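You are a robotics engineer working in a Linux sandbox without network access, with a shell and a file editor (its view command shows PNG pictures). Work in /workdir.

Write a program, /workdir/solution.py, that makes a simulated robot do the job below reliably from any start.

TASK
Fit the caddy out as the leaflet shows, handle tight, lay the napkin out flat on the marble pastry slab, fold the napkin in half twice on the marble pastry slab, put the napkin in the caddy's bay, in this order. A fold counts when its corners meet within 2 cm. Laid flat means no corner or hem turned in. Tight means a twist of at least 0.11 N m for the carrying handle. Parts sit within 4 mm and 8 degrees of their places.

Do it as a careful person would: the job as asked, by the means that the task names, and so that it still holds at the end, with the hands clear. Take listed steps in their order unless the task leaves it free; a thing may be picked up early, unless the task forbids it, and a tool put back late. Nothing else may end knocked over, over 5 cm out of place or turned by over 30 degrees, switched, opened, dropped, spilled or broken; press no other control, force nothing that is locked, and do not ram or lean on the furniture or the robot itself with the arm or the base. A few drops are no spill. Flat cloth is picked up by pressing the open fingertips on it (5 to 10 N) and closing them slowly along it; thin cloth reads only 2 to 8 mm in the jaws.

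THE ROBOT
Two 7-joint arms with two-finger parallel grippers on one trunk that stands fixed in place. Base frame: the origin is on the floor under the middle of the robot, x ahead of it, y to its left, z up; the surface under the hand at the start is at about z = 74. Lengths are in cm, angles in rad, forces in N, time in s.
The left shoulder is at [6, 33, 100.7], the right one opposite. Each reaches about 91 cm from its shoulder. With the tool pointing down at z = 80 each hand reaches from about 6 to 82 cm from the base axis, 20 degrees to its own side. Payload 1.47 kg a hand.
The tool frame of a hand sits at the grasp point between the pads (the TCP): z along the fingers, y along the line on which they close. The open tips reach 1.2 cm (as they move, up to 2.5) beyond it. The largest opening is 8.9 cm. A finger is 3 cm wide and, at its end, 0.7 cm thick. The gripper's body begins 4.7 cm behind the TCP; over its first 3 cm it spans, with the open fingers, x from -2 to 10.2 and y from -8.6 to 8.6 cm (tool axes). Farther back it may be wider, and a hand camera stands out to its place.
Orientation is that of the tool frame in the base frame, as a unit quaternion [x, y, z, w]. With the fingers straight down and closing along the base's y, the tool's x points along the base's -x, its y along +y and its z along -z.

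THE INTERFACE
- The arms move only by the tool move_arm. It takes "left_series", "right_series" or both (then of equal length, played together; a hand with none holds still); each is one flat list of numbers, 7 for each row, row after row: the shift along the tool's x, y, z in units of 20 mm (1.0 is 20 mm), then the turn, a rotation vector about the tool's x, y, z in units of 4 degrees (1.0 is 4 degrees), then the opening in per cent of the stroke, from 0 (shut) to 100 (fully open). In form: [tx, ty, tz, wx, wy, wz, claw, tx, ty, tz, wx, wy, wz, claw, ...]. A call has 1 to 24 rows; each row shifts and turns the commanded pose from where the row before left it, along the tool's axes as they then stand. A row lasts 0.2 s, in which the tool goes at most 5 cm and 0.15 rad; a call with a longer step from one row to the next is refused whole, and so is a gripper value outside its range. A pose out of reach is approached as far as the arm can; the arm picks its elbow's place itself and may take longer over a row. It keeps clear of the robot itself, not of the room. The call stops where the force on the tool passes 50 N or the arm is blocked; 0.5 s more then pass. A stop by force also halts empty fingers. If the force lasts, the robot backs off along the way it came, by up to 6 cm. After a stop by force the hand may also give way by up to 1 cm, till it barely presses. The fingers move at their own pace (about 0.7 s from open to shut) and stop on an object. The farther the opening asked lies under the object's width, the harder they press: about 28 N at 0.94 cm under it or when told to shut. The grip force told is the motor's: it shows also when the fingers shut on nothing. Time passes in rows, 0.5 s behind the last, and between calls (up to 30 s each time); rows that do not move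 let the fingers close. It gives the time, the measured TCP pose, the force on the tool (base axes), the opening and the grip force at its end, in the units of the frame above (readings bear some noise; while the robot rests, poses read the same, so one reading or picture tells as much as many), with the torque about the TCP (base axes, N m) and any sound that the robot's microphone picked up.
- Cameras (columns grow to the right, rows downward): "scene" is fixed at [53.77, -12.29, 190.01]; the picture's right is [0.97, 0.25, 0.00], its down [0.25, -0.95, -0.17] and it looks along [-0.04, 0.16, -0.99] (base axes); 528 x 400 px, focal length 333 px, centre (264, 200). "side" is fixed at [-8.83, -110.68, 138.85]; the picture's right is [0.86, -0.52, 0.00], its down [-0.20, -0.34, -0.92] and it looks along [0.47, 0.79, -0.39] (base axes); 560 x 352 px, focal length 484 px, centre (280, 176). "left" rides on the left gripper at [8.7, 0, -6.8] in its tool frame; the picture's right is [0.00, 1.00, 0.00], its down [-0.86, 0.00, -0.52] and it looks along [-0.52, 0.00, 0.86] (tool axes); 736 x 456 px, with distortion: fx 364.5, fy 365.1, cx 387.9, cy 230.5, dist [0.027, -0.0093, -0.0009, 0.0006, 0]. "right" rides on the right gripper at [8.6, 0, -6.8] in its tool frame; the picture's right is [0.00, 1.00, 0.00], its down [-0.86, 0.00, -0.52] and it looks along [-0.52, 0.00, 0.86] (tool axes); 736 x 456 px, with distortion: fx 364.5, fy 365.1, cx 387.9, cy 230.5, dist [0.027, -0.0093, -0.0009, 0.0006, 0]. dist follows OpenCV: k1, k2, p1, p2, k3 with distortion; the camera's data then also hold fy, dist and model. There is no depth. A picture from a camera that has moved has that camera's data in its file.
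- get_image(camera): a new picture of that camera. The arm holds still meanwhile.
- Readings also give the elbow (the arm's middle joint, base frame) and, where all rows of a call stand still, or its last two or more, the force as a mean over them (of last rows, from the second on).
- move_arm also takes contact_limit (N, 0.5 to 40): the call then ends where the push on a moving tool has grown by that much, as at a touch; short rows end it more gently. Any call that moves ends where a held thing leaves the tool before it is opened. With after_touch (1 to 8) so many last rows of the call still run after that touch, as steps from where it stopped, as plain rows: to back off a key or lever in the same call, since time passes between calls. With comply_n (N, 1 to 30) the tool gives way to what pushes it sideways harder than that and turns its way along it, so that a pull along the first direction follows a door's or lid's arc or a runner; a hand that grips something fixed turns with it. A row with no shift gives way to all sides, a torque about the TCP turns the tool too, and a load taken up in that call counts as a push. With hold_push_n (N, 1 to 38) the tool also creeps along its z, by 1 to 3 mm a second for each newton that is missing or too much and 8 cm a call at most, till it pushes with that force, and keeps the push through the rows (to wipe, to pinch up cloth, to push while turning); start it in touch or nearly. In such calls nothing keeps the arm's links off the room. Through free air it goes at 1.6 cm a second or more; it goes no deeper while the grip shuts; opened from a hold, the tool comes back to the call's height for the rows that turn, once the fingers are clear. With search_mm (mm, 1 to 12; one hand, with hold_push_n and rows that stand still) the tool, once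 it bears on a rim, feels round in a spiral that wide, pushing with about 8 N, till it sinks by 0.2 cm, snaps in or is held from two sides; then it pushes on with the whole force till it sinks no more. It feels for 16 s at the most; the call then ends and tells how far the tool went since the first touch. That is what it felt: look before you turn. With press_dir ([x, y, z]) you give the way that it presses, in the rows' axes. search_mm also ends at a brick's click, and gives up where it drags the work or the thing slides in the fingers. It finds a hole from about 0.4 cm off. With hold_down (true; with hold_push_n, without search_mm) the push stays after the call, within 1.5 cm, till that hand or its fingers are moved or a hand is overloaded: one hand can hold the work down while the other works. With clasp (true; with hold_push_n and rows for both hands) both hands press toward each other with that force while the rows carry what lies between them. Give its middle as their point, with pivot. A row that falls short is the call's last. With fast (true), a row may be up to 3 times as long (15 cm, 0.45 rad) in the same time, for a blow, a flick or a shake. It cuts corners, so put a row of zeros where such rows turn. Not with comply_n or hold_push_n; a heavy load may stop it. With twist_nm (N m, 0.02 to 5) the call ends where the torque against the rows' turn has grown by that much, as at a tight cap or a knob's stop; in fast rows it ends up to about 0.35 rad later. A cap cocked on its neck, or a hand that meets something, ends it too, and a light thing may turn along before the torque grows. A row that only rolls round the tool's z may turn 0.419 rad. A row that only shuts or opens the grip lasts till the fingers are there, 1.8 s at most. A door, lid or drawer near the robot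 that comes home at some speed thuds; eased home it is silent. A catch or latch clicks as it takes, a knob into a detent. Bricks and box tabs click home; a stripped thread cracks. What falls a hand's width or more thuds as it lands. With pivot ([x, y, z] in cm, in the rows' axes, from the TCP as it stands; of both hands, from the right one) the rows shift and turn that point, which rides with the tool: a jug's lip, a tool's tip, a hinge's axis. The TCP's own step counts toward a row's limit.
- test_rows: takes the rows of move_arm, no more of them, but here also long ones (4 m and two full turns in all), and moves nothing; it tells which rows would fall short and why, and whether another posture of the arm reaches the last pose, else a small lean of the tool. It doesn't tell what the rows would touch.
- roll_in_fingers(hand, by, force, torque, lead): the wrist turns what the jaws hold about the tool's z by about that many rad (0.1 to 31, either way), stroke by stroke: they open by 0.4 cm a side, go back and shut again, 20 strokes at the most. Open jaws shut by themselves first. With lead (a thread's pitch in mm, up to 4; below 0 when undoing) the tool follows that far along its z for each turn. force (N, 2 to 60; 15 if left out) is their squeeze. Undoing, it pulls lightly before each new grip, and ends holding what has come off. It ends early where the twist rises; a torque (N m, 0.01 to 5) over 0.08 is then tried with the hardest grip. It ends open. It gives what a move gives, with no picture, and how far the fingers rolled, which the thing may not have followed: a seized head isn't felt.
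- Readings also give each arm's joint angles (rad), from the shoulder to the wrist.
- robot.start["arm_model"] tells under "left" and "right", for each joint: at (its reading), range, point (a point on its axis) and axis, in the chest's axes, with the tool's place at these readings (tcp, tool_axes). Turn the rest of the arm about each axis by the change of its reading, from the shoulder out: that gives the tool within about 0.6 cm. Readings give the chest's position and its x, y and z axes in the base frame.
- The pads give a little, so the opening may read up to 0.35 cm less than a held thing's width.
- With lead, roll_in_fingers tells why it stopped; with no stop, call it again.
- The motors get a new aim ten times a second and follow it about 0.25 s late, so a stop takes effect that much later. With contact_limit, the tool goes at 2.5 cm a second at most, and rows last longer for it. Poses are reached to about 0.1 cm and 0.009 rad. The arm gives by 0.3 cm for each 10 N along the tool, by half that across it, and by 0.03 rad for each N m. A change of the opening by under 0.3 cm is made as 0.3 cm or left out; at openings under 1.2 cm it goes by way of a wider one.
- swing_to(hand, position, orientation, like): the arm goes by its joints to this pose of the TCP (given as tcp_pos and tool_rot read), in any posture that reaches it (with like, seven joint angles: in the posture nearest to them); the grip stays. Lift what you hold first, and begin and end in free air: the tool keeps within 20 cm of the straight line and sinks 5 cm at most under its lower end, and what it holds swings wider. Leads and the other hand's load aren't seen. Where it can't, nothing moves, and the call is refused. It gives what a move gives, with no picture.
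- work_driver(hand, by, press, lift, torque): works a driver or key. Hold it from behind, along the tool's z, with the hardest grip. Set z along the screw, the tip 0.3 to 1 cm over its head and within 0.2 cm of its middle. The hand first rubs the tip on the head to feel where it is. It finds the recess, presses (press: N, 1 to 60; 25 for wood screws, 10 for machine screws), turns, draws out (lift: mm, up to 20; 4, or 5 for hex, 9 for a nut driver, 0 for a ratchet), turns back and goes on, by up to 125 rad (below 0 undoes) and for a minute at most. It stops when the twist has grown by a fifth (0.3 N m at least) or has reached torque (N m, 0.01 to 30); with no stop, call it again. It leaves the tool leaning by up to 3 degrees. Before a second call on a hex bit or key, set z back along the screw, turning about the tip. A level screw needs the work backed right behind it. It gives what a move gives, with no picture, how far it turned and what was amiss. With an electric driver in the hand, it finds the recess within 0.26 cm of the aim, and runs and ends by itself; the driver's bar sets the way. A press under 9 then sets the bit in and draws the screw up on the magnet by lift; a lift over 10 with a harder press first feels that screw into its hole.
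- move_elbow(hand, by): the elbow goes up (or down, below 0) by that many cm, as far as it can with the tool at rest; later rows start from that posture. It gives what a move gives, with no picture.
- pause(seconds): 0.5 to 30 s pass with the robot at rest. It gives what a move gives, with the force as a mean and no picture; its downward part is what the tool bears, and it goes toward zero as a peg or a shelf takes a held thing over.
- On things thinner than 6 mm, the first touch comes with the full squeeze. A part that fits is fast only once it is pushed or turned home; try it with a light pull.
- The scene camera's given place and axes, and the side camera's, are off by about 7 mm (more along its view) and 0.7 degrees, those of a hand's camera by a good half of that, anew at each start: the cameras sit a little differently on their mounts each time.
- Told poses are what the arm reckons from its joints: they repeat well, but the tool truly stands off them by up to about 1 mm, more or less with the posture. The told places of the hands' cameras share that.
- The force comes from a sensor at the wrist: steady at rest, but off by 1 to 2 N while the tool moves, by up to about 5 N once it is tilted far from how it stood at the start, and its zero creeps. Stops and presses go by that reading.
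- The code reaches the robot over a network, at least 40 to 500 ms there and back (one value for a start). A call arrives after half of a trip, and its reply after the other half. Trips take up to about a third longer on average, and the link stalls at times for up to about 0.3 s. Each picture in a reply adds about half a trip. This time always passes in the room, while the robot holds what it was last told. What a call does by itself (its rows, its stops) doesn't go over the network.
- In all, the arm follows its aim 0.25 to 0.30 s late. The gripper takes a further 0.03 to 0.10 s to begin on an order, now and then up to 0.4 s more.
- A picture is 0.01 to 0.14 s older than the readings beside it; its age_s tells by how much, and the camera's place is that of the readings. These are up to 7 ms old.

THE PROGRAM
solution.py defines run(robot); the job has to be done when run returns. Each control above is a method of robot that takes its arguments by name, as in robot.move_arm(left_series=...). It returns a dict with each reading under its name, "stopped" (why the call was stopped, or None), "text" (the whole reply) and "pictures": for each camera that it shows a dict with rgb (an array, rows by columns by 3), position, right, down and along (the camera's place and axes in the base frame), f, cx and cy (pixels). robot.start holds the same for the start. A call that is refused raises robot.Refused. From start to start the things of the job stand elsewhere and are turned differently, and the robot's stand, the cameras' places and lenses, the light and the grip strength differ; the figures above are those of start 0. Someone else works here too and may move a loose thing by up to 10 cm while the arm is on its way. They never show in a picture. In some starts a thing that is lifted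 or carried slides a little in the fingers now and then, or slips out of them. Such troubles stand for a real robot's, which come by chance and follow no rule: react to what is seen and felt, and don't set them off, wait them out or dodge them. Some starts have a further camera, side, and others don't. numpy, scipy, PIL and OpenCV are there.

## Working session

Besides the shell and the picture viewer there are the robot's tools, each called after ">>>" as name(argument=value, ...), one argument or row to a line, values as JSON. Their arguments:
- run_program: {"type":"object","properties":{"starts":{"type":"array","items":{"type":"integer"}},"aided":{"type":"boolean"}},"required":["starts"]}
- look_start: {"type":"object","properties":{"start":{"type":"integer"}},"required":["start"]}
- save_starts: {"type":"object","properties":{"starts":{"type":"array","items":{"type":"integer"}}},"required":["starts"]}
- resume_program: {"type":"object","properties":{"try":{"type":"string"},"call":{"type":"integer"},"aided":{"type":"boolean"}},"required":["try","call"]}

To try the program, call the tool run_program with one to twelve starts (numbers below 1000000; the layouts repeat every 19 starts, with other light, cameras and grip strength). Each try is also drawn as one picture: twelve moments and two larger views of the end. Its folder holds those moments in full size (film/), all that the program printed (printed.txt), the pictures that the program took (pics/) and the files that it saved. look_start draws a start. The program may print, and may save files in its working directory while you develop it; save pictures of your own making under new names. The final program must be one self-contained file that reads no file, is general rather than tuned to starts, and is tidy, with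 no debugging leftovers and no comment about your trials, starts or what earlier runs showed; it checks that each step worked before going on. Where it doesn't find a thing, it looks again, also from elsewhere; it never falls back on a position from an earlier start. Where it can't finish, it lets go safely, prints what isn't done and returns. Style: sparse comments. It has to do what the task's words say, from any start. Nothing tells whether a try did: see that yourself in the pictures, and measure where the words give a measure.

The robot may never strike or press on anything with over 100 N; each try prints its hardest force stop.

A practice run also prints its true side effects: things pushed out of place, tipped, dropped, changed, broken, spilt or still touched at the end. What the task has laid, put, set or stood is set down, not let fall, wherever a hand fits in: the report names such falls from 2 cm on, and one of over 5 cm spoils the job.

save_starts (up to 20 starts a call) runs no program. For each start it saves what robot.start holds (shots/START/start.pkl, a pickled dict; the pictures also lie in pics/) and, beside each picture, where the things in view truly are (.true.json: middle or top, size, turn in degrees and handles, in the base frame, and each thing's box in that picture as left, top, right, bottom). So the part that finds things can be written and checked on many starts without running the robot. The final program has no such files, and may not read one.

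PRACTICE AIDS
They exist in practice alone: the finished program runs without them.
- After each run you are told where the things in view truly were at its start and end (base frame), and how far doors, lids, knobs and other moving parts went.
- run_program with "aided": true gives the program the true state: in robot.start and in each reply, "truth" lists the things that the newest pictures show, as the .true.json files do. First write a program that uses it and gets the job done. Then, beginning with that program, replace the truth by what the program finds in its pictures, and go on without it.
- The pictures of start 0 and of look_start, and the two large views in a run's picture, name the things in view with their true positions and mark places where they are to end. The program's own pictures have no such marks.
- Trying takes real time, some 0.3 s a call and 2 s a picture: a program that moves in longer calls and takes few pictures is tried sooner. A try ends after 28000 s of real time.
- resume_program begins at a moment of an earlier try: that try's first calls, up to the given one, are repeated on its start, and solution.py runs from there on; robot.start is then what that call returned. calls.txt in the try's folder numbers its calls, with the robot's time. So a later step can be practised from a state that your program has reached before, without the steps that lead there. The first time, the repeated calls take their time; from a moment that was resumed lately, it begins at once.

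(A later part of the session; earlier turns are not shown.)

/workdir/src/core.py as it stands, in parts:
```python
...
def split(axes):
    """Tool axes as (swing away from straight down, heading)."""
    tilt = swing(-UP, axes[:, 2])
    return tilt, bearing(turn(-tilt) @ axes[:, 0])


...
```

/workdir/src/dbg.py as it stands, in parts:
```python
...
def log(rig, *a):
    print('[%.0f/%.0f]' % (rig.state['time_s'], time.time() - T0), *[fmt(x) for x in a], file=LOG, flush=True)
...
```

>>> run_program(
  starts=[22,44,26,37,57,62,69,72,73,66,67,58],
  aided=true,
)

```text
start 22: the program ran to its end; ended at 718 s after 386 calls; force stops 0; side effects: none; picture: runs/059_start22/film.png
truly, at the start (base frame, cm): table caddy middle [44.6, 7.5, 75.9], turned -173.0 degrees; salt shaker middle [35.9, 26.7, 78.3], turned -89.0 degrees; pepper shaker middle [37.4, 34.9, 78.3], turned -154.0 degrees; toothpick holder middle [43.4, 26.8, 78.1], turned -89.0 degrees; mustard pot middle [46.6, 35.6, 77.1], turned -142.0 degrees; mustard pot lid middle [51.4, 27.4, 76.3], turned -89.0 degrees; carrying handle middle [57.3, 33.7, 81.1], turned -89.0 degrees; napkin middle [66.4, -34.7, 75.9], its own corners [[65.9, -43.1, 74.1], [58.6, -34.5, 74.2], [72.8, -24.7, 74.1], [80.9, -35.9, 74.1]], 26% lying open; marble pastry slab top [54.5, -29.5, 74.0], turned 90.0 degrees; caddy's bay top [44.2, 10.4, 75.6], turned -173.0 degrees; small maple board middle [47.1, 16.4, 74.5], turned -89.0 degrees; handle block middle [57.3, 33.7, 75.8], turned -89.0 degrees
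truly, at the end (base frame, cm): table caddy middle [44.5, 7.2, 75.9], turned -175.0 degrees; salt shaker middle [55.6, -3.1, 78.9], turned -74.0 degrees; pepper shaker middle [50.9, -3.5, 78.9], turned -168.0 degrees; toothpick holder middle [41.7, -4.4, 78.7], turned 121.0 degrees; mustard pot middle [36.3, -5.0, 77.7], turned 164.0 degrees; mustard pot lid middle [36.4, -5.0, 80.5], turned -134.0 degrees; carrying handle middle [46.0, -4.0, 81.3], turned -132.0 degrees; napkin middle [66.4, -34.7, 75.9], its own corners [[65.9, -43.1, 74.1], [58.6, -34.5, 74.2], [72.8, -24.7, 74.1], [80.9, -35.9, 74.1]], 26% lying open; marble pastry slab top [54.5, -29.5, 74.0], turned 90.0 degrees; caddy's bay top [44.3, 10.1, 75.6], turned -175.0 degrees; handle block middle [57.2, 33.7, 75.8], turned -89.0 degrees; small maple board middle [47.1, 16.3, 74.5], turned -89.0 degrees
Stopped: there is no room to take the mustard pot. Not done: fit the caddy out; lay out, fold and stow the napkin; look the caddy over.
real 1242

start 44: the program ran to its end; ended at 361 s after 163 calls; force stops 0; side effects: none; picture: runs/059_start44/film.png
truly, at the start (base frame, cm): table caddy middle [39.5, 20.6, 75.9], turned -86.0 degrees; salt shaker middle [25.7, 38.1, 78.3], turned 51.0 degrees; pepper shaker middle [26.6, 52.4, 75.7], turned -176.0 degrees; toothpick holder middle [34.7, 38.3, 78.1], turned -86.0 degrees; mustard pot middle [38.2, 46.3, 77.1], turned -132.0 degrees; mustard pot lid middle [49.1, 38.1, 76.3], turned 11.0 degrees; carrying handle middle [48.2, 46.0, 81.1], turned -86.0 degrees; napkin middle [59.1, -28.2, 75.9], its own corners [[54.6, -34.2, 74.1], [52.8, -23.2, 74.2], [69.7, -22.3, 74.1], [70.2, -37.3, 74.1]], 26% lying open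; marble pastry slab top [44.5, -19.5, 74.0], turned 90.0 degrees; caddy's bay top [36.6, 20.4, 75.6], turned -86.0 degrees
truly, at the end (base frame, cm): table caddy middle [39.4, 20.7, 75.9], turned -85.0 degrees; salt shaker middle [49.8, 31.6, 78.9], turned 36.0 degrees; pepper shaker middle [50.3, 26.9, 78.9], turned 6.0 degrees; toothpick holder middle [51.0, 17.7, 78.7], turned 109.0 degrees; mustard pot middle [51.5, 12.3, 77.7], turned -178.0 degrees; mustard pot lid middle [51.6, 12.3, 80.5], turned -15.0 degrees; carrying handle middle [50.6, 22.0, 81.3], turned -109.0 degrees; napkin middle [59.1, -28.2, 75.9], its own corners [[54.6, -34.2, 74.1], [52.8, -23.2, 74.2], [69.7, -22.3, 74.1], [70.2, -37.3, 74.1]], 26% lying open; marble pastry slab top [44.5, -19.5, 74.0], turned 90.0 degrees; caddy's bay top [36.5, 20.5, 75.6], turned -85.0 degrees; handle block middle [48.1, 45.9, 75.8], turned -86.0 degrees; small maple board middle [39.0, 28.0, 74.5], turned -86.0 degrees
Stopped: there is no room to take the mustard pot. Not done: fit the caddy out; lay out, fold and stow the napkin; look the caddy over.
real 548

start 26: the program ran to its end; ended at 449 s after 234 calls; force stops 0; side effects: none; picture: runs/059_start26/film.png
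truly, at the start (base frame, cm): table caddy middle [47.2, 14.4, 75.9], turned -84.0 degrees; salt shaker middle [34.3, 31.0, 78.3], turned -84.0 degrees; pepper shaker middle [30.7, 39.8, 78.3], turned -6.0 degrees; toothpick holder middle [41.7, 31.9, 78.1], turned -84.0 degrees; mustard pot middle [39.7, 43.3, 76.8], turned -59.0 degrees; mustard pot lid middle [47.3, 32.2, 76.3], turned 81.0 degrees; carrying handle middle [54.9, 40.1, 81.1], turned -84.0 degrees; napkin middle [62.0, -26.4, 75.8], its own corners [[63.5, -34.2, 74.1], [54.9, -27.7, 74.2], [68.2, -15.9, 74.1], [76.1, -28.1, 74.1]], 28% lying open; marble pastry slab top [49.5, -24.5, 74.0], turned 90.0 degrees; caddy's bay top [44.4, 14.1, 75.6], turned -84.0 degrees; small maple board middle [46.4, 21.8, 74.5], turned -84.0 degrees; handle block middle [54.9, 40.1, 75.8], turned -84.0 degrees; caddy leaflet middle [78.4, 22.1, 87.3], turned -91.0 degrees
truly, at the end (base frame, cm): table caddy middle [47.2, 14.5, 75.9], turned -83.0 degrees; salt shaker middle [57.3, 25.8, 78.9], turned -66.0 degrees; pepper shaker middle [57.7, 21.2, 78.9], turned 141.0 degrees; toothpick holder middle [58.9, 12.0, 78.7], turned -158.0 degrees; mustard pot middle [59.4, 6.4, 78.3], turned -103.0 degrees; mustard pot lid middle [59.2, 5.4, 80.9], turned 60.0 degrees; carrying handle middle [58.4, 16.3, 81.3], turned -98.0 degrees; napkin middle [62.0, -26.4, 75.8], its own corners [[63.5, -34.2, 74.1], [54.9, -27.7, 74.2], [68.2, -15.9, 74.1], [76.1, -28.1, 74.1]], 28% lying open; marble pastry slab top [49.5, -24.5, 74.0], turned 90.0 degrees; caddy's bay top [44.3, 14.2, 75.6], turned -83.0 degrees; handle block middle [54.9, 40.1, 75.8], turned -84.0 degrees; small maple board middle [46.4, 21.8, 74.5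], turned -84.0 degrees
Stopped: there is no room to take the mustard pot. Not done: fit the caddy out; lay out, fold and stow the napkin; look the caddy over.
real 750

start 37: the program ran to its end; ended at 531 s after 310 calls; force stops 0; side effects: none; picture: runs/059_start37/film.png
truly, at the start (base frame, cm): table caddy middle [48.5, 18.0, 75.9], turned -90.0 degrees; salt shaker middle [41.3, 44.9, 78.3], turned 54.0 degrees; pepper shaker middle [34.3, 43.6, 78.3], turned -177.0 degrees; toothpick holder middle [45.9, 34.3, 78.1], turned -95.0 degrees; mustard pot middle [64.5, 35.9, 76.8], turned 47.0 degrees; mustard pot lid middle [53.0, 36.5, 76.3], turned -90.0 degrees; carrying handle middle [59.0, 42.7, 81.1], turned -90.0 degrees; napkin middle [64.2, -25.9, 75.9], its own corners [[65.9, -33.6, 74.1], [56.8, -27.7, 74.1], [69.8, -15.8, 74.1], [78.8, -27.0, 74.1]], 29% lying open; marble pastry slab top [54.5, -19.5, 74.0], turned 90.0 degrees; caddy's bay top [45.6, 18.0, 75.6], turned -90.0 degrees; small maple board middle [48.5, 25.5, 74.5], turned -90.0 degrees; handle block middle [59.0, 42.7, 75.8], turned -90.0 degrees
truly, at the end (base frame, cm): table caddy middle [48.8, 17.9, 75.9], turned -90.0 degrees; salt shaker middle [60.1, 27.8, 78.9], turned 31.0 degrees; pepper shaker middle [60.2, 23.1, 78.9], turned 11.0 degrees; toothpick holder middle [60.1, 13.9, 78.7], turned 107.0 degrees; mustard pot middle [60.2, 8.3, 78.2], turned 23.0 degrees; mustard pot lid middle [60.1, 7.3, 80.9], turned -110.0 degrees; carrying handle middle [60.1, 18.2, 81.3], turned -107.0 degrees; napkin middle [64.2, -25.9, 75.9], its own corners [[65.9, -33.6, 74.1], [56.8, -27.7, 74.1], [69.8, -15.8, 74.1], [78.8, -27.0, 74.1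]], 29% lying open; marble pastry slab top [54.5, -19.5, 74.0], turned 90.0 degrees; caddy's bay top [45.9, 17.9, 75.6], turned -90.0 degrees; handle block middle [59.0, 42.7, 75.8], turned -90.0 degrees; small maple board middle [48.5, 25.5, 74.5], turned -90.0 degrees
Stopped: there is no room to take the mustard pot. Not done: fit the caddy out; lay out, fold and stow the napkin; look the caddy over.
real 1013

start 57: the program ran to its end; ended at 528 s after 258 calls; force stops 0; side effects: none; picture: runs/059_start57/film.png
truly, at the start (base frame, cm): table caddy middle [49.7, 17.4, 75.9], turned -173.0 degrees; salt shaker middle [47.1, 45.4, 78.3], turned 26.0 degrees; pepper shaker middle [29.7, 27.0, 78.3], turned -6.0 degrees; toothpick holder middle [54.3, 36.6, 78.1], turned -55.0 degrees; mustard pot middle [40.3, 42.1, 77.1], turned 21.0 degrees; mustard pot lid middle [48.0, 36.5, 76.3], turned -90.0 degrees; carrying handle middle [54.0, 42.7, 81.1], turned -90.0 degrees; napkin middle [59.7, -26.4, 75.8], its own corners [[60.0, -35.2, 74.1], [51.9, -27.5, 74.2], [65.6, -15.0, 74.1], [74.9, -27.7, 74.1]], 31% lying open; marble pastry slab top [49.5, -19.5, 74.0], turned 90.0 degrees; caddy's bay top [49.3, 20.3, 75.6], turned -173.0 degrees; small maple board middle [43.5, 25.5, 74.5], turned -90.0 degrees; handle block middle [54.0, 42.7, 75.8], turned -90.0 degrees; caddy leaflet middle [80.1, 14.1, 87.3], turned -89.0 degrees
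truly, at the end (base frame, cm): table caddy middle [49.7, 17.3, 75.9], turned -173.0 degrees; salt shaker middle [61.0, 7.3, 78.9], turned -19.0 degrees; pepper shaker middle [56.3, 6.7, 78.9], turned -6.0 degrees; toothpick holder middle [47.0, 5.7, 78.7], turned 65.0 degrees; mustard pot middle [41.9, 5.2, 78.3], turned -73.0 degrees; mustard pot lid middle [42.7, 6.1, 80.9], turned -158.0 degrees; carrying handle middle [51.5, 6.2, 81.3], turned -129.0 degrees; napkin middle [59.7, -26.4, 75.8], its own corners [[60.0, -35.2, 74.1], [51.9, -27.5, 74.2], [65.6, -15.0, 74.1], [74.9, -27.7, 74.1]], 31% lying open; marble pastry slab top [49.5, -19.5, 74.0], turned 90.0 degrees; caddy's bay top [49.4, 20.2, 75.6], turned -173.0 degrees; handle block middle [54.0, 42.7, 75.8], turned -90.0 degrees; small maple board middle [43.5, 25.5, 74.5], turned -90.0 degrees
Stopped: there is no room to take the mustard pot. Not done: fit the caddy out; lay out, fold and stow the napkin; look the caddy over.
real 885

start 62: the program ran to its end; ended at 333 s after 153 calls; force stops 0; side effects: none; picture: runs/059_start62/film.png
truly, at the start (base frame, cm): table caddy middle [55.6, 19.9, 75.9], turned -91.0 degrees; salt shaker middle [42.5, 36.0, 78.3], turned -90.0 degrees; pepper shaker middle [45.7, 41.5, 78.3], turned 80.0 degrees; toothpick holder middle [50.0, 36.0, 78.1], turned -90.0 degrees; mustard pot middle [57.2, 44.9, 77.1], turned -37.0 degrees; mustard pot lid middle [58.0, 36.5, 76.3], turned -90.0 degrees; carrying handle middle [64.0, 42.7, 81.1], turned -90.0 degrees; napkin middle [74.3, -15.8, 75.9], its own corners [[73.8, -24.7, 74.1], [66.3, -15.7, 74.1], [81.8, -6.1, 74.1], [89.2, -18.3, 74.1]], 30% lying open; marble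 pastry slab top [59.5, -19.5, 74.0], turned 90.0 degrees; caddy's bay top [52.7, 20.0, 75.6], turned -91.0 degrees; small maple board middle [53.5, 25.5, 74.5], turned -90.0 degrees; handle block middle [64.0, 42.7, 75.8], turned -90.0 degrees
truly, at the end (base frame, cm): table caddy middle [55.8, 19.9, 75.9], turned -91.0 degrees; salt shaker middle [67.3, 29.6, 78.9], turned -67.0 degrees; pepper shaker middle [67.2, 24.9, 78.9], turned 170.0 degrees; toothpick holder middle [67.1, 15.7, 78.7], turned 113.0 degrees; mustard pot middle [66.8, 10.2, 77.7], turned -90.0 degrees; mustard pot lid middle [66.8, 10.1, 80.5], turned -113.0 degrees; carrying handle middle [67.1, 20.1, 81.3], turned -110.0 degrees; napkin middle [74.3, -15.8, 75.9], its own corners [[73.8, -24.7, 74.1], [66.3, -15.7, 74.1], [81.8, -6.1, 74.1], [89.2, -18.3, 74.1]], 30% lying open; marble pastry slab top [59.5, -19.5, 74.0], turned 90.0 degrees; caddy's bay top [52.9, 19.9, 75.6], turned -91.0 degrees; handle block middle [64.0, 42.7, 75.8], turned -90.0 degrees; small maple board middle [53.5, 25.5, 74.5], turned -90.0 degrees
Stopped: there is no room to take the mustard pot. Not done: fit the caddy out; lay out, fold and stow the napkin; look the caddy over.
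real 492

start 69: the program ran to its end; ended at 345 s after 175 calls; force stops 0; side effects: none; picture: runs/059_start69/film.png
truly, at the start (base frame, cm): table caddy middle [40.6, 22.9, 75.9], turned -80.0 degrees; salt shaker middle [41.0, 47.6, 78.3], turned 129.0 degrees; pepper shaker middle [24.9, 47.6, 78.3], turned -71.0 degrees; toothpick holder middle [35.7, 40.3, 78.1], turned 139.0 degrees; mustard pot middle [34.4, 47.2, 77.1], turned -80.0 degrees; mustard pot lid middle [41.9, 41.8, 76.3], turned -80.0 degrees; carrying handle middle [46.8, 49.0, 81.1], turned -80.0 degrees; napkin middle [61.8, -22.1, 75.9], its own corners [[59.6, -30.0, 74.1], [53.8, -21.3, 74.1], [71.2, -15.5, 74.1], [76.1, -23.8, 74.1]], 26% lying open; marble pastry slab top [44.5, -14.5, 74.0], turned 90.0 degrees; caddy's bay top [37.8, 22.4, 75.6], turned -80.0 degrees; small maple board middle [39.3, 30.2, 74.5], turned -80.0 degrees; handle block middle [46.8, 49.0, 75.8], turned -80.0 degrees; caddy leaflet middle [74.6, 29.6, 87.3], turned -76.0 degrees
truly, at the end (base frame, cm): table caddy middle [39.2, 23.8, 75.9], turned -84.0 degrees; salt shaker middle [49.5, 34.8, 78.9], turned 103.0 degrees; pepper shaker middle [50.0, 30.1, 78.9], turned -75.0 degrees; toothpick holder middle [50.9, 21.0, 78.7], turned 30.0 degrees; mustard pot middle [52.0, 16.6, 78.5], turned -76.0 degrees; mustard pot lid middle [52.8, 18.6, 80.4], turned -78.0 degrees; carrying handle middle [50.5, 25.3, 81.3], turned -108.0 degrees; napkin middle [61.8, -22.1, 75.9], its own corners [[59.6, -30.0, 74.1], [53.8, -21.3, 74.1], [71.2, -15.5, 74.1], [76.1, -23.8, 74.1]], 26% lying open; marble pastry slab top [44.5, -14.5, 74.0], turned 90.0 degrees; caddy's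 bay top [36.4, 23.5, 75.6], turned -84.0 degrees; handle block middle [46.7, 49.0, 75.8], turned -80.0 degrees; small maple board middle [39.3, 30.2, 74.5], turned -80.0 degrees; caddy leaflet middle [74.6, 29.6, 87.3], turned -76.0 degrees
Stopped: there is no room to take the mustard pot. Not done: fit the caddy out; lay out, fold and stow the napkin; look the caddy over.
real 528

start 72: the program ran to its end; ended at 404 s after 214 calls; force stops 0; side effects: none; picture: runs/059_start72/film.png
truly, at the start (base frame, cm): table caddy middle [53.6, 9.5, 75.9], turned 94.0 degrees; salt shaker middle [47.3, 39.7, 78.3], turned -95.0 degrees; pepper shaker middle [66.3, 31.5, 78.3], turned 93.0 degrees; toothpick holder middle [53.0, 27.4, 78.1], turned 171.0 degrees; mustard pot middle [54.8, 40.1, 77.1], turned -76.0 degrees; mustard pot lid middle [58.0, 32.4, 76.3], turned -89.0 degrees; carrying handle middle [63.8, 38.7, 81.1], turned -89.0 degrees; napkin middle [72.0, -31.6, 76.1], its own corners [[70.2, -39.1, 74.1], [64.5, -30.5, 74.2], [80.4, -25.0, 74.1], [83.6, -37.1, 74.1]], 27% lying open; marble pastry slab top [59.5, -24.5, 74.0], turned 90.0 degrees; caddy's bay top [56.4, 9.6, 75.6], turned 94.0 degrees; small maple board middle [53.8, 21.3, 74.5], turned -89.0 degrees; handle block middle [63.8, 38.7, 75.8], turned -89.0 degrees
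truly, at the end (base frame, cm): table caddy middle [53.5, 9.5, 75.9], turned 94.0 degrees; salt shaker middle [42.9, -1.2, 78.9], turned -124.0 degrees; pepper shaker middle [42.5, 3.5, 78.9], turned -32.0 degrees; toothpick holder middle [41.9, 12.7, 78.7], turned -91.0 degrees; mustard pot middle [41.7, 18.1, 77.7], turned -107.0 degrees; mustard pot lid middle [41.8, 18.1, 80.5], turned -111.0 degrees; carrying handle middle [42.2, 8.4, 81.3], turned -120.0 degrees; napkin middle [72.0, -31.6, 76.1], its own corners [[70.2, -39.1, 74.1], [64.5, -30.5, 74.2], [80.4, -25.0, 74.1], [83.6, -37.1, 74.1]], 27% lying open; marble pastry slab top [59.5, -24.5, 74.0], turned 90.0 degrees; caddy's bay top [56.4, 9.6, 75.6], turned 94.0 degrees; handle block middle [63.8, 38.7, 75.8], turned -89.0 degrees; small maple board middle [53.8, 21.3, 74.5], turned -89.0 degrees
Stopped: there is no room to take the mustard pot. Not done: fit the caddy out; lay out, fold and stow the napkin; look the caddy over.
real 656

start 73: the program ran to its end; ended at 375 s after 191 calls; force stops 0; side effects: none; picture: runs/059_start73/film.png
truly, at the start (base frame, cm): table caddy middle [40.4, 9.4, 75.9], turned -81.0 degrees; salt shaker middle [40.2, 35.6, 78.3], turned -103.0 degrees; pepper shaker middle [24.0, 28.4, 78.3], turned -59.0 degrees; toothpick holder middle [34.1, 26.6, 78.1], turned -81.0 degrees; mustard pot middle [32.1, 35.7, 77.1], turned 132.0 degrees; mustard pot lid middle [40.1, 28.1, 76.3], turned 27.0 degrees; carrying handle middle [46.9, 35.5, 81.1], turned -81.0 degrees; napkin middle [60.4, -38.0, 75.9], its own corners [[58.6, -47.1, 74.1], [52.5, -35.7, 74.1], [67.3, -26.0, 74.1], [75.4, -39.7, 74.1]], 29% lying open; marble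 pastry slab top [44.5, -29.5, 74.0], turned 90.0 degrees; caddy's bay top [37.5, 9.0, 75.6], turned -81.0 degrees; small maple board middle [39.2, 16.8, 74.5], turned -81.0 degrees; caddy leaflet middle [72.5, 6.1, 87.3], turned -94.0 degrees; handle block middle [46.9, 35.5, 75.8], turned -81.0 degrees
truly, at the end (base frame, cm): table caddy middle [40.4, 9.5, 75.9], turned -81.0 degrees; salt shaker middle [50.1, 21.2, 78.9], turned -140.0 degrees; pepper shaker middle [50.8, 16.5, 78.9], turned 54.0 degrees; toothpick holder middle [52.2, 7.5, 78.7], turned -178.0 degrees; mustard pot middle [53.1, 2.2, 78.3], turned 97.0 degrees; mustard pot lid middle [53.2, 1.2, 80.9], turned 2.0 degrees; carrying handle middle [51.5, 11.7, 81.3], turned -104.0 degrees; napkin middle [60.4, -38.0, 75.9], its own corners [[58.6, -47.1, 74.1], [52.5, -35.7, 74.1], [67.3, -26.0, 74.1], [75.4, -39.7, 74.1]], 29% lying open; marble pastry slab top [44.5, -29.5, 74.0], turned 90.0 degrees; caddy's bay top [37.6, 9.0, 75.6], turned -81.0 degrees; handle block middle [46.9, 35.5, 75.8], turned -81.0 degrees; small maple board middle [39.2, 16.8, 74.5], turned -81.0 degrees
Stopped: there is no room to take the mustard pot. Not done: fit the caddy out; lay out, fold and stow the napkin; look the caddy over.
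real 569

start 66: the program ran to its end; ended at 490 s after 231 calls; force stops 0; side effects: none; picture: runs/059_start66/film.png
truly, at the start (base frame, cm): table caddy middle [35.1, 9.3, 75.9], turned 0.0 degrees; salt shaker middle [25.7, 36.2, 78.3], turned -76.0 degrees; pepper shaker middle [42.1, 40.8, 78.3], turned 6.0 degrees; toothpick holder middle [34.5, 30.5, 78.1], turned 94.0 degrees; mustard pot middle [35.6, 40.7, 77.1], turned -106.0 degrees; mustard pot lid middle [45.7, 31.7, 76.3], turned 170.0 degrees; carrying handle middle [47.3, 38.5, 81.1], turned -92.0 degrees; napkin middle [63.8, -27.5, 76.0], its own corners [[59.7, -34.3, 74.1], [55.5, -25.1, 74.1], [72.1, -19.6, 74.1], [77.9, -32.3, 74.1]], 27% lying open; marble pastry slab top [44.5, -24.5, 74.0], turned 90.0 degrees; caddy's bay top [35.2, 6.4, 75.6], turned 0.0 degrees; small maple board middle [36.3, 21.6, 74.5], turned -92.0 degrees; handle block middle [47.3, 38.5, 75.8], turned -92.0 degrees; caddy leaflet middle [69.4, 9.3, 87.3], turned -88.0 degrees
truly, at the end (base frame, cm): table caddy middle [35.2, 9.5, 75.9], turned 0.0 degrees; salt shaker middle [25.2, 20.8, 78.9], turned -113.0 degrees; pepper shaker middle [30.0, 20.7, 78.9], turned -122.0 degrees; toothpick holder middle [39.1, 20.7, 78.7], turned 7.0 degrees; mustard pot middle [44.5, 20.9, 77.7], turned -128.0 degrees; mustard pot lid middle [44.6, 20.9, 80.5], turned 155.0 degrees; carrying handle middle [34.7, 20.8, 81.3], turned -118.0 degrees; napkin middle [63.8, -27.5, 76.0], its own corners [[59.7, -34.3, 74.1], [55.5, -25.1, 74.1], [72.1, -19.6, 74.1], [77.9, -32.3, 74.1]], 27% lying open; marble pastry slab top [44.5, -24.5, 74.0], turned 90.0 degrees; caddy's bay top [35.2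, 6.6, 75.6], turned 0.0 degrees; handle block middle [47.3, 38.5, 75.8], turned -92.0 degrees; small maple board middle [36.3, 21.6, 74.5], turned -92.0 degrees
Stopped: there is no room to take the mustard pot. Not done: fit the caddy out; lay out, fold and stow the napkin; look the caddy over.
real 772

start 67: the program ran to its end; ended at 681 s after 391 calls; force stops 0; side effects: none; picture: runs/059_start67/film.png
truly, at the start (base frame, cm): table caddy middle [44.9, 5.1, 75.9], turned 20.0 degrees; salt shaker middle [31.3, 25.6, 78.3], turned -162.0 degrees; pepper shaker middle [57.3, 27.7, 78.3], turned -134.0 degrees; toothpick holder middle [41.1, 28.5, 78.1], turned -86.0 degrees; mustard pot middle [32.0, 35.7, 77.1], turned 109.0 degrees; mustard pot lid middle [49.0, 29.6, 76.3], turned -86.0 degrees; carrying handle middle [54.6, 36.3, 81.1], turned -86.0 degrees; napkin middle [57.7, -35.4, 76.2], its own corners [[54.6, -42.1, 74.1], [51.0, -31.8, 74.1], [68.0, -31.4, 74.1], [69.6, -43.5, 74.1]], 27% lying open; marble pastry slab top [49.5, -29.5, 74.0], turned 90.0 degrees; caddy's bay top [45.9, 2.3, 75.6], turned 20.0 degrees; small maple board middle [45.4, 18.3, 74.5], turned -86.0 degrees; handle block middle [54.6, 36.3, 75.8], turned -86.0 degrees
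truly, at the end (base frame, cm): table caddy middle [45.0, 5.1, 75.9], turned 20.0 degrees; salt shaker middle [31.8, 12.2, 78.9], turned 146.0 degrees; pepper shaker middle [36.2, 13.8, 78.9], turned 83.0 degrees; toothpick holder middle [44.9, 17.1, 78.7], turned 23.0 degrees; mustard pot middle [50.0, 19.0, 78.2], turned 90.0 degrees; mustard pot lid middle [50.9, 19.4, 80.9], turned -99.0 degrees; carrying handle middle [40.7, 15.5, 81.3], turned -112.0 degrees; napkin middle [57.7, -35.4, 76.2], its own corners [[54.6, -42.1, 74.1], [51.0, -31.8, 74.1], [68.0, -31.4, 74.1], [69.6, -43.5, 74.1]], 27% lying open; marble pastry slab top [49.5, -29.5, 74.0], turned 90.0 degrees; caddy's bay top [46.0, 2.3, 75.6], turned 20.0 degrees; handle block middle [54.5, 36.2, 75.8], turned -86.0 degrees; small maple board middle [45.4, 18.3, 74.5], turned -86.0 degrees
Stopped: the mustard pot could not be put in its place. Not done: fit the caddy out; lay out, fold and stow the napkin; look the caddy over.
real 1125

start 58: the program ran to its end; ended at 650 s after 302 calls; force stops 0; side effects: none; picture: runs/059_start58/film.png
truly, at the start (base frame, cm): table caddy middle [45.3, 9.7, 75.9], turned 100.0 degrees; salt shaker middle [32.1, 31.8, 78.3], turned -94.0 degrees; pepper shaker middle [45.2, 40.8, 78.3], turned -84.0 degrees; toothpick holder middle [46.7, 32.3, 78.1], turned -175.0 degrees; mustard pot middle [39.0, 41.3, 77.1], turned 57.0 degrees; mustard pot lid middle [52.0, 31.1, 76.3], turned -105.0 degrees; carrying handle middle [54.0, 37.1, 81.1], turned -94.0 degrees; napkin middle [63.1, -35.7, 76.1], its own corners [[63.4, -43.3, 74.1], [55.5, -37.3, 74.1], [71.4, -27.0, 74.1], [77.2, -37.8, 74.1]], 26% lying open;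 marble pastry slab top [49.5, -24.5, 74.0], turned 90.0 degrees; caddy's bay top [48.1, 10.2, 75.6], turned 100.0 degrees; small maple board middle [42.4, 20.6, 74.5], turned -94.0 degrees; handle block middle [54.0, 37.1, 75.8], turned -94.0 degrees; caddy leaflet middle [78.8, 20.1, 87.3], turned -83.0 degrees
truly, at the end (base frame, cm): table caddy middle [45.2, 9.7, 75.9], turned 99.0 degrees; salt shaker middle [35.7, -1.9, 78.9], turned -154.0 degrees; pepper shaker middle [35.0, 2.8, 78.9], turned -122.0 degrees; toothpick holder middle [33.5, 11.8, 78.7], turned -99.0 degrees; mustard pot middle [32.6, 17.2, 77.7], turned 27.0 degrees; mustard pot lid middle [32.5, 17.2, 80.5], turned -133.0 degrees; carrying handle middle [34.1, 7.5, 81.3], turned -131.0 degrees; napkin middle [63.1, -35.7, 76.1], its own corners [[63.4, -43.3, 74.1], [55.5, -37.3, 74.1], [71.4, -27.0, 74.1], [77.2, -37.8, 74.1]], 26% lying open; marble pastry slab top [49.5, -24.5, 74.0], turned 90.0 degrees; caddy's bay top [48.1, 10.2, 75.6], turned 99.0 degrees; handle block middle [53.9, 37.1, 75.8], turned -94.0 degrees; small maple board middle [42.4, 20.6, 74.5], turned -94.0 degrees
Stopped: the mustard pot could not be put in its place. Not done: fit the caddy out; lay out, fold and stow the napkin; look the caddy over.
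real 1021
```

```bash
cd /workdir; cat > ps.py <<'E'
import sys,glob,re
run=sys.argv[1]
for d in sorted(glob.glob(f'runs/{run}_start*'),key=lambda d:int(d.split('start')[1])):
    if len(sys.argv)>2 and d.split('start')[1] not in sys.argv[2:]: continue
    out=[]; last=''; t=0
    for l in open(d+'/log.txt'):
        m=re.match(r'\[(\d+)/(\d+)\] (.*)',l)
        if 'HALTED' in l: out.append('<%s %s>'%(t,l.strip()[9:-3][:45])); continue
        if not m: continue
        t=m[1]; x=m[3]
        if x.startswith('LOOK'): break
        if x.startswith('seated lid'): pass
        if (q:=re.match(r'seated \d+ (\w+)',x)):
            if q[1]=='handle' and last=='lid': out.append(f'CHECK@{t}'); 
            if q[1]=='handle' and last=='lid' and 'ALL' not in sys.argv: break
            last=q[1]; out.append(f'{q[1][:3]}@{t}')
        elif x.startswith(' lowered'): out.append('l')
        elif x.startswith(' SLID'): out.append('SLID')
        elif x.startswith('studied'): out.append('st:'+x.split()[2][:3])
        elif x.startswith('found') and x.split()[2] in('lid',): out.append('sw')
        elif x.startswith('  !'): out.append('!'+x[4:50])
    print(d.split('start')[1],' '.join(out))
E
python3 ps.py 059; grep -h "seated" runs/059_start62/log.txt | cut -c1-120 | sed -n 6,30p
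```

```text
22 sw l !stopped: the twist at the wrist rose to the to han@160 l sal@185 l l l l l l l l l l l l l l l l l l l l l l l l l <338 the pepper shaker does not go in> st:pep l pep@396 l too@424 l mus@449 <449 the mustard pot does not sit in its place> st:mus SLID l l l l l l l l lid@533 CHECK@538
26 sw st:mus l !stopped: the twist at the wrist rose to the to han@173 !stopped in row 8 (left hand): the held thing l <186 stopped in row 8 (left hand): the held thing > st:sal l sal@236 SLID l pep@262 l too@288 l l l l mus@329 l lid@351 CHECK@356
37 sw st:mus l !stopped: the twist at the wrist rose to the to han@163 l sal@185 l l pep@215 SLID l too@239 l mus@260 l lid@281 CHECK@285
44 sw st:pep l !stopped: the twist at the wrist rose to the to han@182 l sal@209 l pep@238 l too@266 l mus@292 l lid@319 CHECK@324
57 sw l !stopped: the twist at the wrist rose to the to han@174 l sal@200 l pep@228 l l l l l too@282 l l l l l l l l mus@344 l lid@367 CHECK@374
58 sw l !stopped: the twist at the wrist rose to the to han@183 l sal@210 l pep@239 l too@268 l mus@296 l lid@321 CHECK@326
62 sw l !stopped: the twist at the wrist rose to the to han@162 l sal@187 l pep@213 l too@242 l mus@267 l lid@292 CHECK@298
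66 sw l !stopped: the twist at the wrist rose to the to han@179 l sal@204 l pep@232 SLID l too@258 <258 the toothpick holder does not sit in its plac> st:too <296 the fingers met something> st:too l too@366 l mus@392 l lid@414 CHECK@419
67 sw l !stopped: the twist at the wrist rose to the to han@159 l sal@181 l pep@207 l too@230 l mus@251 l lid@269 CHECK@273
69 sw l !stopped: the twist at the wrist rose to the to han@162 l sal@183 l pep@205 l too@228 l mus@250 l lid@272 CHECK@276
72 sw l !stopped: the twist at the wrist rose to the to han@165 l sal@190 SLID l pep@216 l too@238 l mus@261 l lid@280 CHECK@285
73 sw l !stopped: the twist at the wrist rose to the to han@173 l sal@197 l pep@221 l too@245 l mus@268 l lid@291 CHECK@295
[292/427] seated 30 lid [-0.02, 0.03, 0.05] 0.0 0.91 0.91 ERR [[-0.05, 0.09, 0.09], 0] GOAL [[-0.03, 0.05, 0.05], 0]
[298/436] seated 31 handle [-0.13, -0.13, 0.07] 0.01 0.98 0.94 ERR [[0.03, -0.16, 0.1], 0] GOAL [[0.15, -0.06, 0.03], 0]
[298/436] seated 31 salt shaker [-0.05, -0.12, 0.01] 0.0 0.91 0.85 ERR [[0.07, -0.17, 0.03], 0] GOAL [[0.13, -0.04, 0.03
[298/436] seated 31 pepper shaker [-0.12, -0.07, 0.1] 0.01 0.73 0.42 ERR [[0.01, -0.15, 0.12], 0] GOAL [[0.14, -0.1, 0.0
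[298/436] seated 31 toothpick holder [0.12, -0.1, -0.07] 0.0 0.83 0.76 ERR [[0.18, -0.16, -0.05], 0] GOAL [[0.06, -0.07,
[298/437] seated 31 mustard pot [-0.3, 0.18, 0.0] 0.0 0.26 -0.16 ERR [[-0.04, 0.12, 0.03], 0] GOAL [[0.26, -0.07, 0.03],
[298/437] seated 31 lid [-0.09, -0.18, 0.07] 0.0 0.73 0.77 ERR [[0.16, -0.15, 0.12], 0] GOAL [[0.26, 0.03, 0.05], 0]
[298/437] seated 31 handle [-0.08, -0.02, 0.1] 0.01 0.98 0.94 ERR [[-0.01, -0.17, 0.13], 0] GOAL [[0.06, -0.18, 0.03], 0
[298/437] seated 31 salt shaker [0.05, -0.03, 0.02] 0.0 0.91 0.85 ERR [[0.08, -0.19, 0.04], 0] GOAL [[0.04, -0.16, 0.03]
[298/437] seated 31 pepper shaker [-0.08, 0.03, 0.14] 0.01 0.75 0.44 ERR [[-0.03, -0.16, 0.16], 0] GOAL [[0.05, -0.22, 0
[298/437] seated 31 toothpick holder [0.09, 0.06, 0.07] 0.0 0.82 0.75 ERR [[0.07, -0.12, 0.09], 0] GOAL [[-0.03, -0.19, 
[298/437] seated 31 mustard pot [-0.25, 0.28, -0.0] 0.0 0.31 -0.03 ERR [[-0.08, 0.1, 0.03], 0] GOAL [[0.17, -0.18, 0.03]
[298/437] seated 31 lid [-0.05, -0.02, 0.14] 0.0 0.73 0.77 ERR [[0.11, -0.11, 0.18], 0] GOAL [[0.17, -0.08, 0.05], 0]
[303/443] seated 32 handle [-0.1, -0.15, -0.09] 0.01 0.92 0.76 ERR [[-0.05, -0.3, -0.07], 0] GOAL [[0.06, -0.18, 0.03], 
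[303/444] seated 32 salt shaker [0.0, -0.1, -0.09] 0.0 0.97 0.84 ERR [[0.05, -0.27, -0.06], 0] GOAL [[0.04, -0.16, 0.03]
[303/444] seated 32 pepper shaker [0.03, 0.01, 0.01] 0.0 0.64 0.62 ERR [[0.08, -0.22, 0.04], 0] GOAL [[0.05, -0.22, 0.03
[303/444] seated 32 toothpick holder [0.06, -0.02, 0.02] 0.0 0.75 0.62 ERR [[0.04, -0.22, 0.04], 0] GOAL [[-0.03, -0.19,
[303/444] seated 32 mustard pot [0.31, 0.23, 0.0] 0.0 0.15 -0.46 ERR [[0.48, 0.05, 0.03], 0] GOAL [[0.17, -0.19, 0.03], 
[303/444] seated 32 lid [-0.07, -0.24, -0.13] 0.01 0.89 0.85 ERR [[0.09, -0.33, -0.08], 0] GOAL [[0.17, -0.09, 0.05], 0]
[303/444] seated 32 mustard pot [0.28, 0.28, 0.0] 0.0 0.15 -0.47 ERR [[0.46, -0.01, 0.03], 0] GOAL [[0.17, -0.29, 0.03],
[308/450] seated 33 handle [-0.0, 0.28, 0.03] 0.01 0.95 0.92 ERR [[0.13, -0.27, 0.05], 0] GOAL [[0.13, -0.59, 0.03], 0]
[308/450] seated 33 salt shaker [-0.03, 0.35, 0.08] 0.01 0.9 0.85 ERR [[0.08, -0.19, 0.1], 0] GOAL [[0.1, -0.57, 0.03], 
[308/450] seated 33 pepper shaker [0.0, 0.35, -0.05] 0.02 0.65 0.48 ERR [[0.13, -0.22, -0.03], 0] GOAL [[0.11, -0.63, 0.
[308/450] seated 33 toothpick holder [0.2, 0.19, -0.25] 0.01 0.83 0.71 ERR [[0.24, -0.39, -0.23], 0] GOAL [[0.05, -0.6, 
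[308/451] seated 33 mustard pot [0.03, 0.25, 0.0] 0.0 0.27 0.25 ERR [[0.27, -0.35, 0.03], 0] GOAL [[0.25, -0.6, 0.03], 0
```

```bash
cd /workdir && f(){ awk -v a=$2 -v b=$3 -F'[][/]' '$2>=a && $2<=b' runs/059_start$1/log.txt | grep -v "^ " | sed -E "s/^\[([0-9]+)\/[0-9]+\]/\1/; s/, /,/g; s/\{.*//" | cut -c1-150; }; f 22 186 235; f 22 338 400 | grep -v lowered | head -14; echo; f 57 229 300 | head -24
```

```text
190 close 19 pepper shaker [0.05,-0.17,-0.0] [0.0,-0.0,1.0] 0.82 0.78 ERR [[0.04,-0.04,0.06],0]
196  shut 3.36 [-0.25,-0.07,0.16] [0.01,0.04,-0.0]
196  setting 0.96 [51.06,-3.4,80.2] [[-0.0,0.0,0.0],-0.39]
201 held 20 pepper shaker [0.23,-0.05,-0.01] [-0.0,0.0,-0.0] 0.58 0.2 ERR [[0.34,-0.06,0.66],0] 3.36
201  caddy [0.12,0.23] -0.02 0.8
204  lowered [0.07,-0.05,1.68] [1.5,-2.4,-2.3]
206  pressed [0.08,-0.03,0.61] [0.75,-2.35,0.56]
210  lowered [0.16,0.03,0.64] [-0.4,-0.5,0.2]
212  pressed [0.18,0.02,0.64] [-2.05,1.15,4.62]
216  lowered [0.11,0.03,0.66] [0.2,-3.0,-1.7]
218  pressed [0.1,0.04,0.63] [-1.44,-2.31,4.51]
221  lowered [-0.04,0.28,1.15] [1.5,-2.9,-2.3]
223  pressed [-0.02,0.3,0.62] [0.09,-1.57,3.09]
226  lowered [-0.07,0.2,0.63] [2.1,0.2,-1.2]
229  pressed [-0.1,0.14,0.65] [0.84,2.84,4.81]
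231  lowered [-0.31,-0.03,1.35] [0.2,3.3,-1.2]
233  pressed [-0.3,-0.01,0.64] [-0.75,5.5,1.79]
338  pressed [0.4,-0.3,0.65] [-5.57,0.65,4.2]
357 caddy [0.77,0.96] [[44.55,7.19],185.28] 
369 studied 26 pepper shaker [37.32,35.09,74.89] [0.0,-0.0,1.0] 0.84 0.83 ERR [[-0.08,0.09,-0.11],0]
369  grasp 2.66 [37.32,35.09,79.6] [[0.0,-0.0,0.0],-0.17] 5.2
376 close 27 pepper shaker [0.04,0.01,-0.01] [0.0,-0.0,1.0] 0.75 0.71 ERR [[-0.04,0.1,0.04],0]
382  shut 3.4 [-0.27,-0.15,0.34] [0.03,0.03,0.02]
382  setting 0.88 [50.93,-3.55,80.22] [[-0.01,-0.0,0.0],-0.44]
387 held 28 pepper shaker [0.0,-0.06,-0.0] [0.0,0.0,-0.0] 0.68 0.16 ERR [[0.06,0.04,0.02],0] 3.4
387  caddy [-0.03,0.05] 0.18 0.83
396  caddy [0.03,-0.04] 0.0 0.63
396 seated 29 pepper shaker [0.01,0.02,0.06] 0.01 0.83 0.69 ERR [[0.14,0.01,0.12],0] GOAL [[0.11,0.01,0.06],0]
396  grasp 2.36 [43.48,26.89,79.53] [[0.0,-0.0,0.0],0.0] 4.6

235 close 22 toothpick holder [0.01,-0.13,-0.01] [-0.0,0.0,1.0] 0.6 0.53 ERR [[0.18,-0.25,0.01],0]
241  shut 2.81 [0.73,-0.24,-0.12] [-0.06,0.01,-0.12]
241  setting 0.71 [47.18,5.56,79.97] [[-0.0,-0.0,0.0],-2.62]
251 held 23 toothpick holder [0.21,0.0,0.01] [-0.0,-0.0,-0.0] 0.56 0.4 ERR [[0.1,0.17,-0.02],1] 2.81
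251  caddy [0.11,0.23] -0.31 0.72
255  lowered [-0.04,0.04,1.09] [0.2,-0.5,0.0]
257  pressed [-0.06,0.01,0.74] [-2.08,0.86,4.85]
261  lowered [0.23,-0.03,1.18] [0.8,-0.1,0.0]
264  pressed [0.27,-0.06,1.17] [-1.43,1.2,5.41]
267  lowered [0.11,0.18,1.17] [0.9,-0.2,-0.6]
269  pressed [0.14,0.15,1.16] [-0.9,1.18,5.14]
272  lowered [-0.14,0.25,1.16] [0.5,-0.2,-0.2]
274  pressed [-0.11,0.22,1.16] [-0.59,0.95,5.1]
278  lowered [-0.21,-0.03,-0.05] [0.1,-0.3,-0.2]
282  caddy [0.25,0.03] 0.12 0.92
282 seated 24 toothpick holder [-0.26,0.03,0.01] 0.01 0.91 0.75 ERR [[0.09,0.18,0.02],0] GOAL [[0.36,0.16,0.02],0]
282  grasp 2.49 [40.39,41.97,79.16] [[0.0,-0.0,0.0],-1.75] 6.2
288 close 25 mustard pot [-0.11,0.2,0.01] [-0.0,0.0,1.0] 0.84 0.83 ERR [[-0.02,0.07,0.02],0]
294  shut 4.4 [0.67,-0.2,-0.29] [-0.04,-0.03,0.02]
294  setting 0.68 [41.75,5.27,79.78] [[-0.01,-0.01,0.0],-3.05]
298 held 26 mustard pot [0.0,0.18,0.02] [-0.0,-0.0,0.0] 0.64 0.65 ERR [[-0.02,0.15,-0.01],0] 4.4
298  caddy [0.02,0.03] 0.03 0.93
```

```bash
cd /workdir && f(){ awk -v a=$2 -v b=$3 -F'[][/]' '$2>=a && $2<=b' runs/059_start$1/log.txt | grep -v "^ " | sed -E "s/^\[([0-9]+)\/[0-9]+\]/\1/; s/, /,/g; s/\{.*//" | cut -c1-150; }; f 66 236 366 | grep -v " caddy\|setting"; echo; f 22 425 510 | grep -v " caddy\|setting" | head -16
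```

```text
236 close 22 toothpick holder [-0.28,0.03,-0.0] [-0.0,0.0,1.0] 0.67 0.68 ERR [[-0.16,-0.01,0.01],0]
242  shut 2.8 [0.01,-0.2,-0.01] [0.02,0.01,0.03]
248 held 23 toothpick holder [-0.16,-0.04,0.0] [-0.0,0.0,-0.0] 0.42 0.31 ERR [[0.08,0.06,-0.02],0] 2.8
248  SLID [0.01,-0.09,2.62] 0.54 0.26 ERR [[0.24,0.04,-2.64],0]
254  lowered [-0.02,-0.02,-0.84] [-0.1,-0.1,-0.5]
258 seated 24 toothpick holder [0.2,-0.55,-0.02] 0.0 0.48 0.35 ERR [[-1.95,0.42,0.49],90] GOAL [[-2.14,0.95,0.51],90]
283 studied 29 toothpick holder [38.22,20.38,77.94] [0.97,-0.23,0.04] 0.86 0.68 ERR [[0.04,-0.13,-0.12],90]
283  grasp -0.1 [42.76,18.76,79.65] [[0.44,0.76,-0.0],3.08] 4.6
296 close 30 toothpick holder [-0.2,0.15,0.0] [0.97,-0.24,0.04] 0.92 0.49 ERR [[-0.17,0.0,-0.12],90]
329 studied 35 toothpick holder [38.23,20.38,77.95] [0.97,-0.23,0.05] 0.84 0.71 ERR [[0.04,-0.15,-0.08],90]
329  grasp 0.13 [42.74,18.73,79.7] [[0.44,0.75,-0.0],3.08] 4.6
342 close 36 toothpick holder [-0.21,0.12,0.03] [0.97,-0.24,0.05] 0.9 0.42 ERR [[-0.18,-0.06,-0.06],90]
348  shut 2.76 [0.97,1.5,0.72] [-0.07,0.01,0.47]
355 held 37 toothpick holder [-0.08,0.21,0.06] [0.0,0.0,0.0] 0.76 0.25 ERR [[-0.03,0.02,-0.09],3] 2.76
359  lowered [-0.04,0.05,0.92] [0.6,1.6,-0.2]
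361  pressed [-0.04,0.06,-0.08] [0.96,3.66,0.59]
366 seated 38 toothpick holder [0.09,-0.06,-0.08] 0.0 0.89 0.78 ERR [[-0.01,-0.11,-0.07],0] GOAL [[-0.11,-0.04,0.01],0]
366  grasp 2.49 [35.82,40.65,79.15] [[0.0,-0.0,0.0],-0.35] 6.2

430 close 33 mustard pot [-0.08,-0.26,-0.02] [0.0,-0.0,1.0] 0.75 0.69 ERR [[0.01,-0.1,0.04],0]
435  shut 4.28 [-0.29,0.07,0.15] [-0.08,0.03,-0.01]
440 held 34 mustard pot [0.0,-0.03,0.03] [-0.0,-0.0,-0.0] 0.73 0.64 ERR [[-0.07,-0.22,0.03],0] 4.28
445  lowered [-0.03,0.02,-0.07] [-0.2,-0.4,0.1]
449 seated 35 mustard pot [-0.54,-0.12,-0.04] 0.01 0.8 0.69 ERR [[-0.1,-0.27,0.01],0] GOAL [[0.46,-0.17,0.06],0]
474 studied 40 mustard pot [36.36,-4.89,75.65] [0.0,0.0,1.0] 0.74 0.67 ERR [[0.06,-0.09,0.05],0]
474  grasp 1.68 [51.49,27.46,78.81] [[0.0,-0.0,0.0],-0.17] 3.2
479 close 41 lid [-0.09,0.03,-0.01] [0.0,0.0,1.0] 0.87 0.83 ERR [[-0.01,0.09,0.1],0]
484  shut 1.41 [-0.47,-0.02,0.61] [0.06,0.02,0.0]
488 held 42 lid [0.45,-0.02,0.01] [0.0,-0.0,0.0] 0.69 0.69 ERR [[0.21,-0.31,0.42],2] 1.41
488  SLID [0.45,-0.02,0.01] 0.69 0.69 ERR [[0.21,-0.31,0.42],2]
488  pot [0.04,-0.02,0.0] 0.73 ERR [[0.09,-0.21,0.06],0]
492  lowered [0.04,-0.06,0.4] [-0.3,0.2,0.7]
494  pressed [0.06,-0.1,0.39] [-0.8,0.63,5.02]
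498  lowered [0.11,0.01,0.44] [-0.6,-1.4,0.6]
500  pressed [0.13,-0.03,0.39] [-1.63,-0.24,5.38]
```

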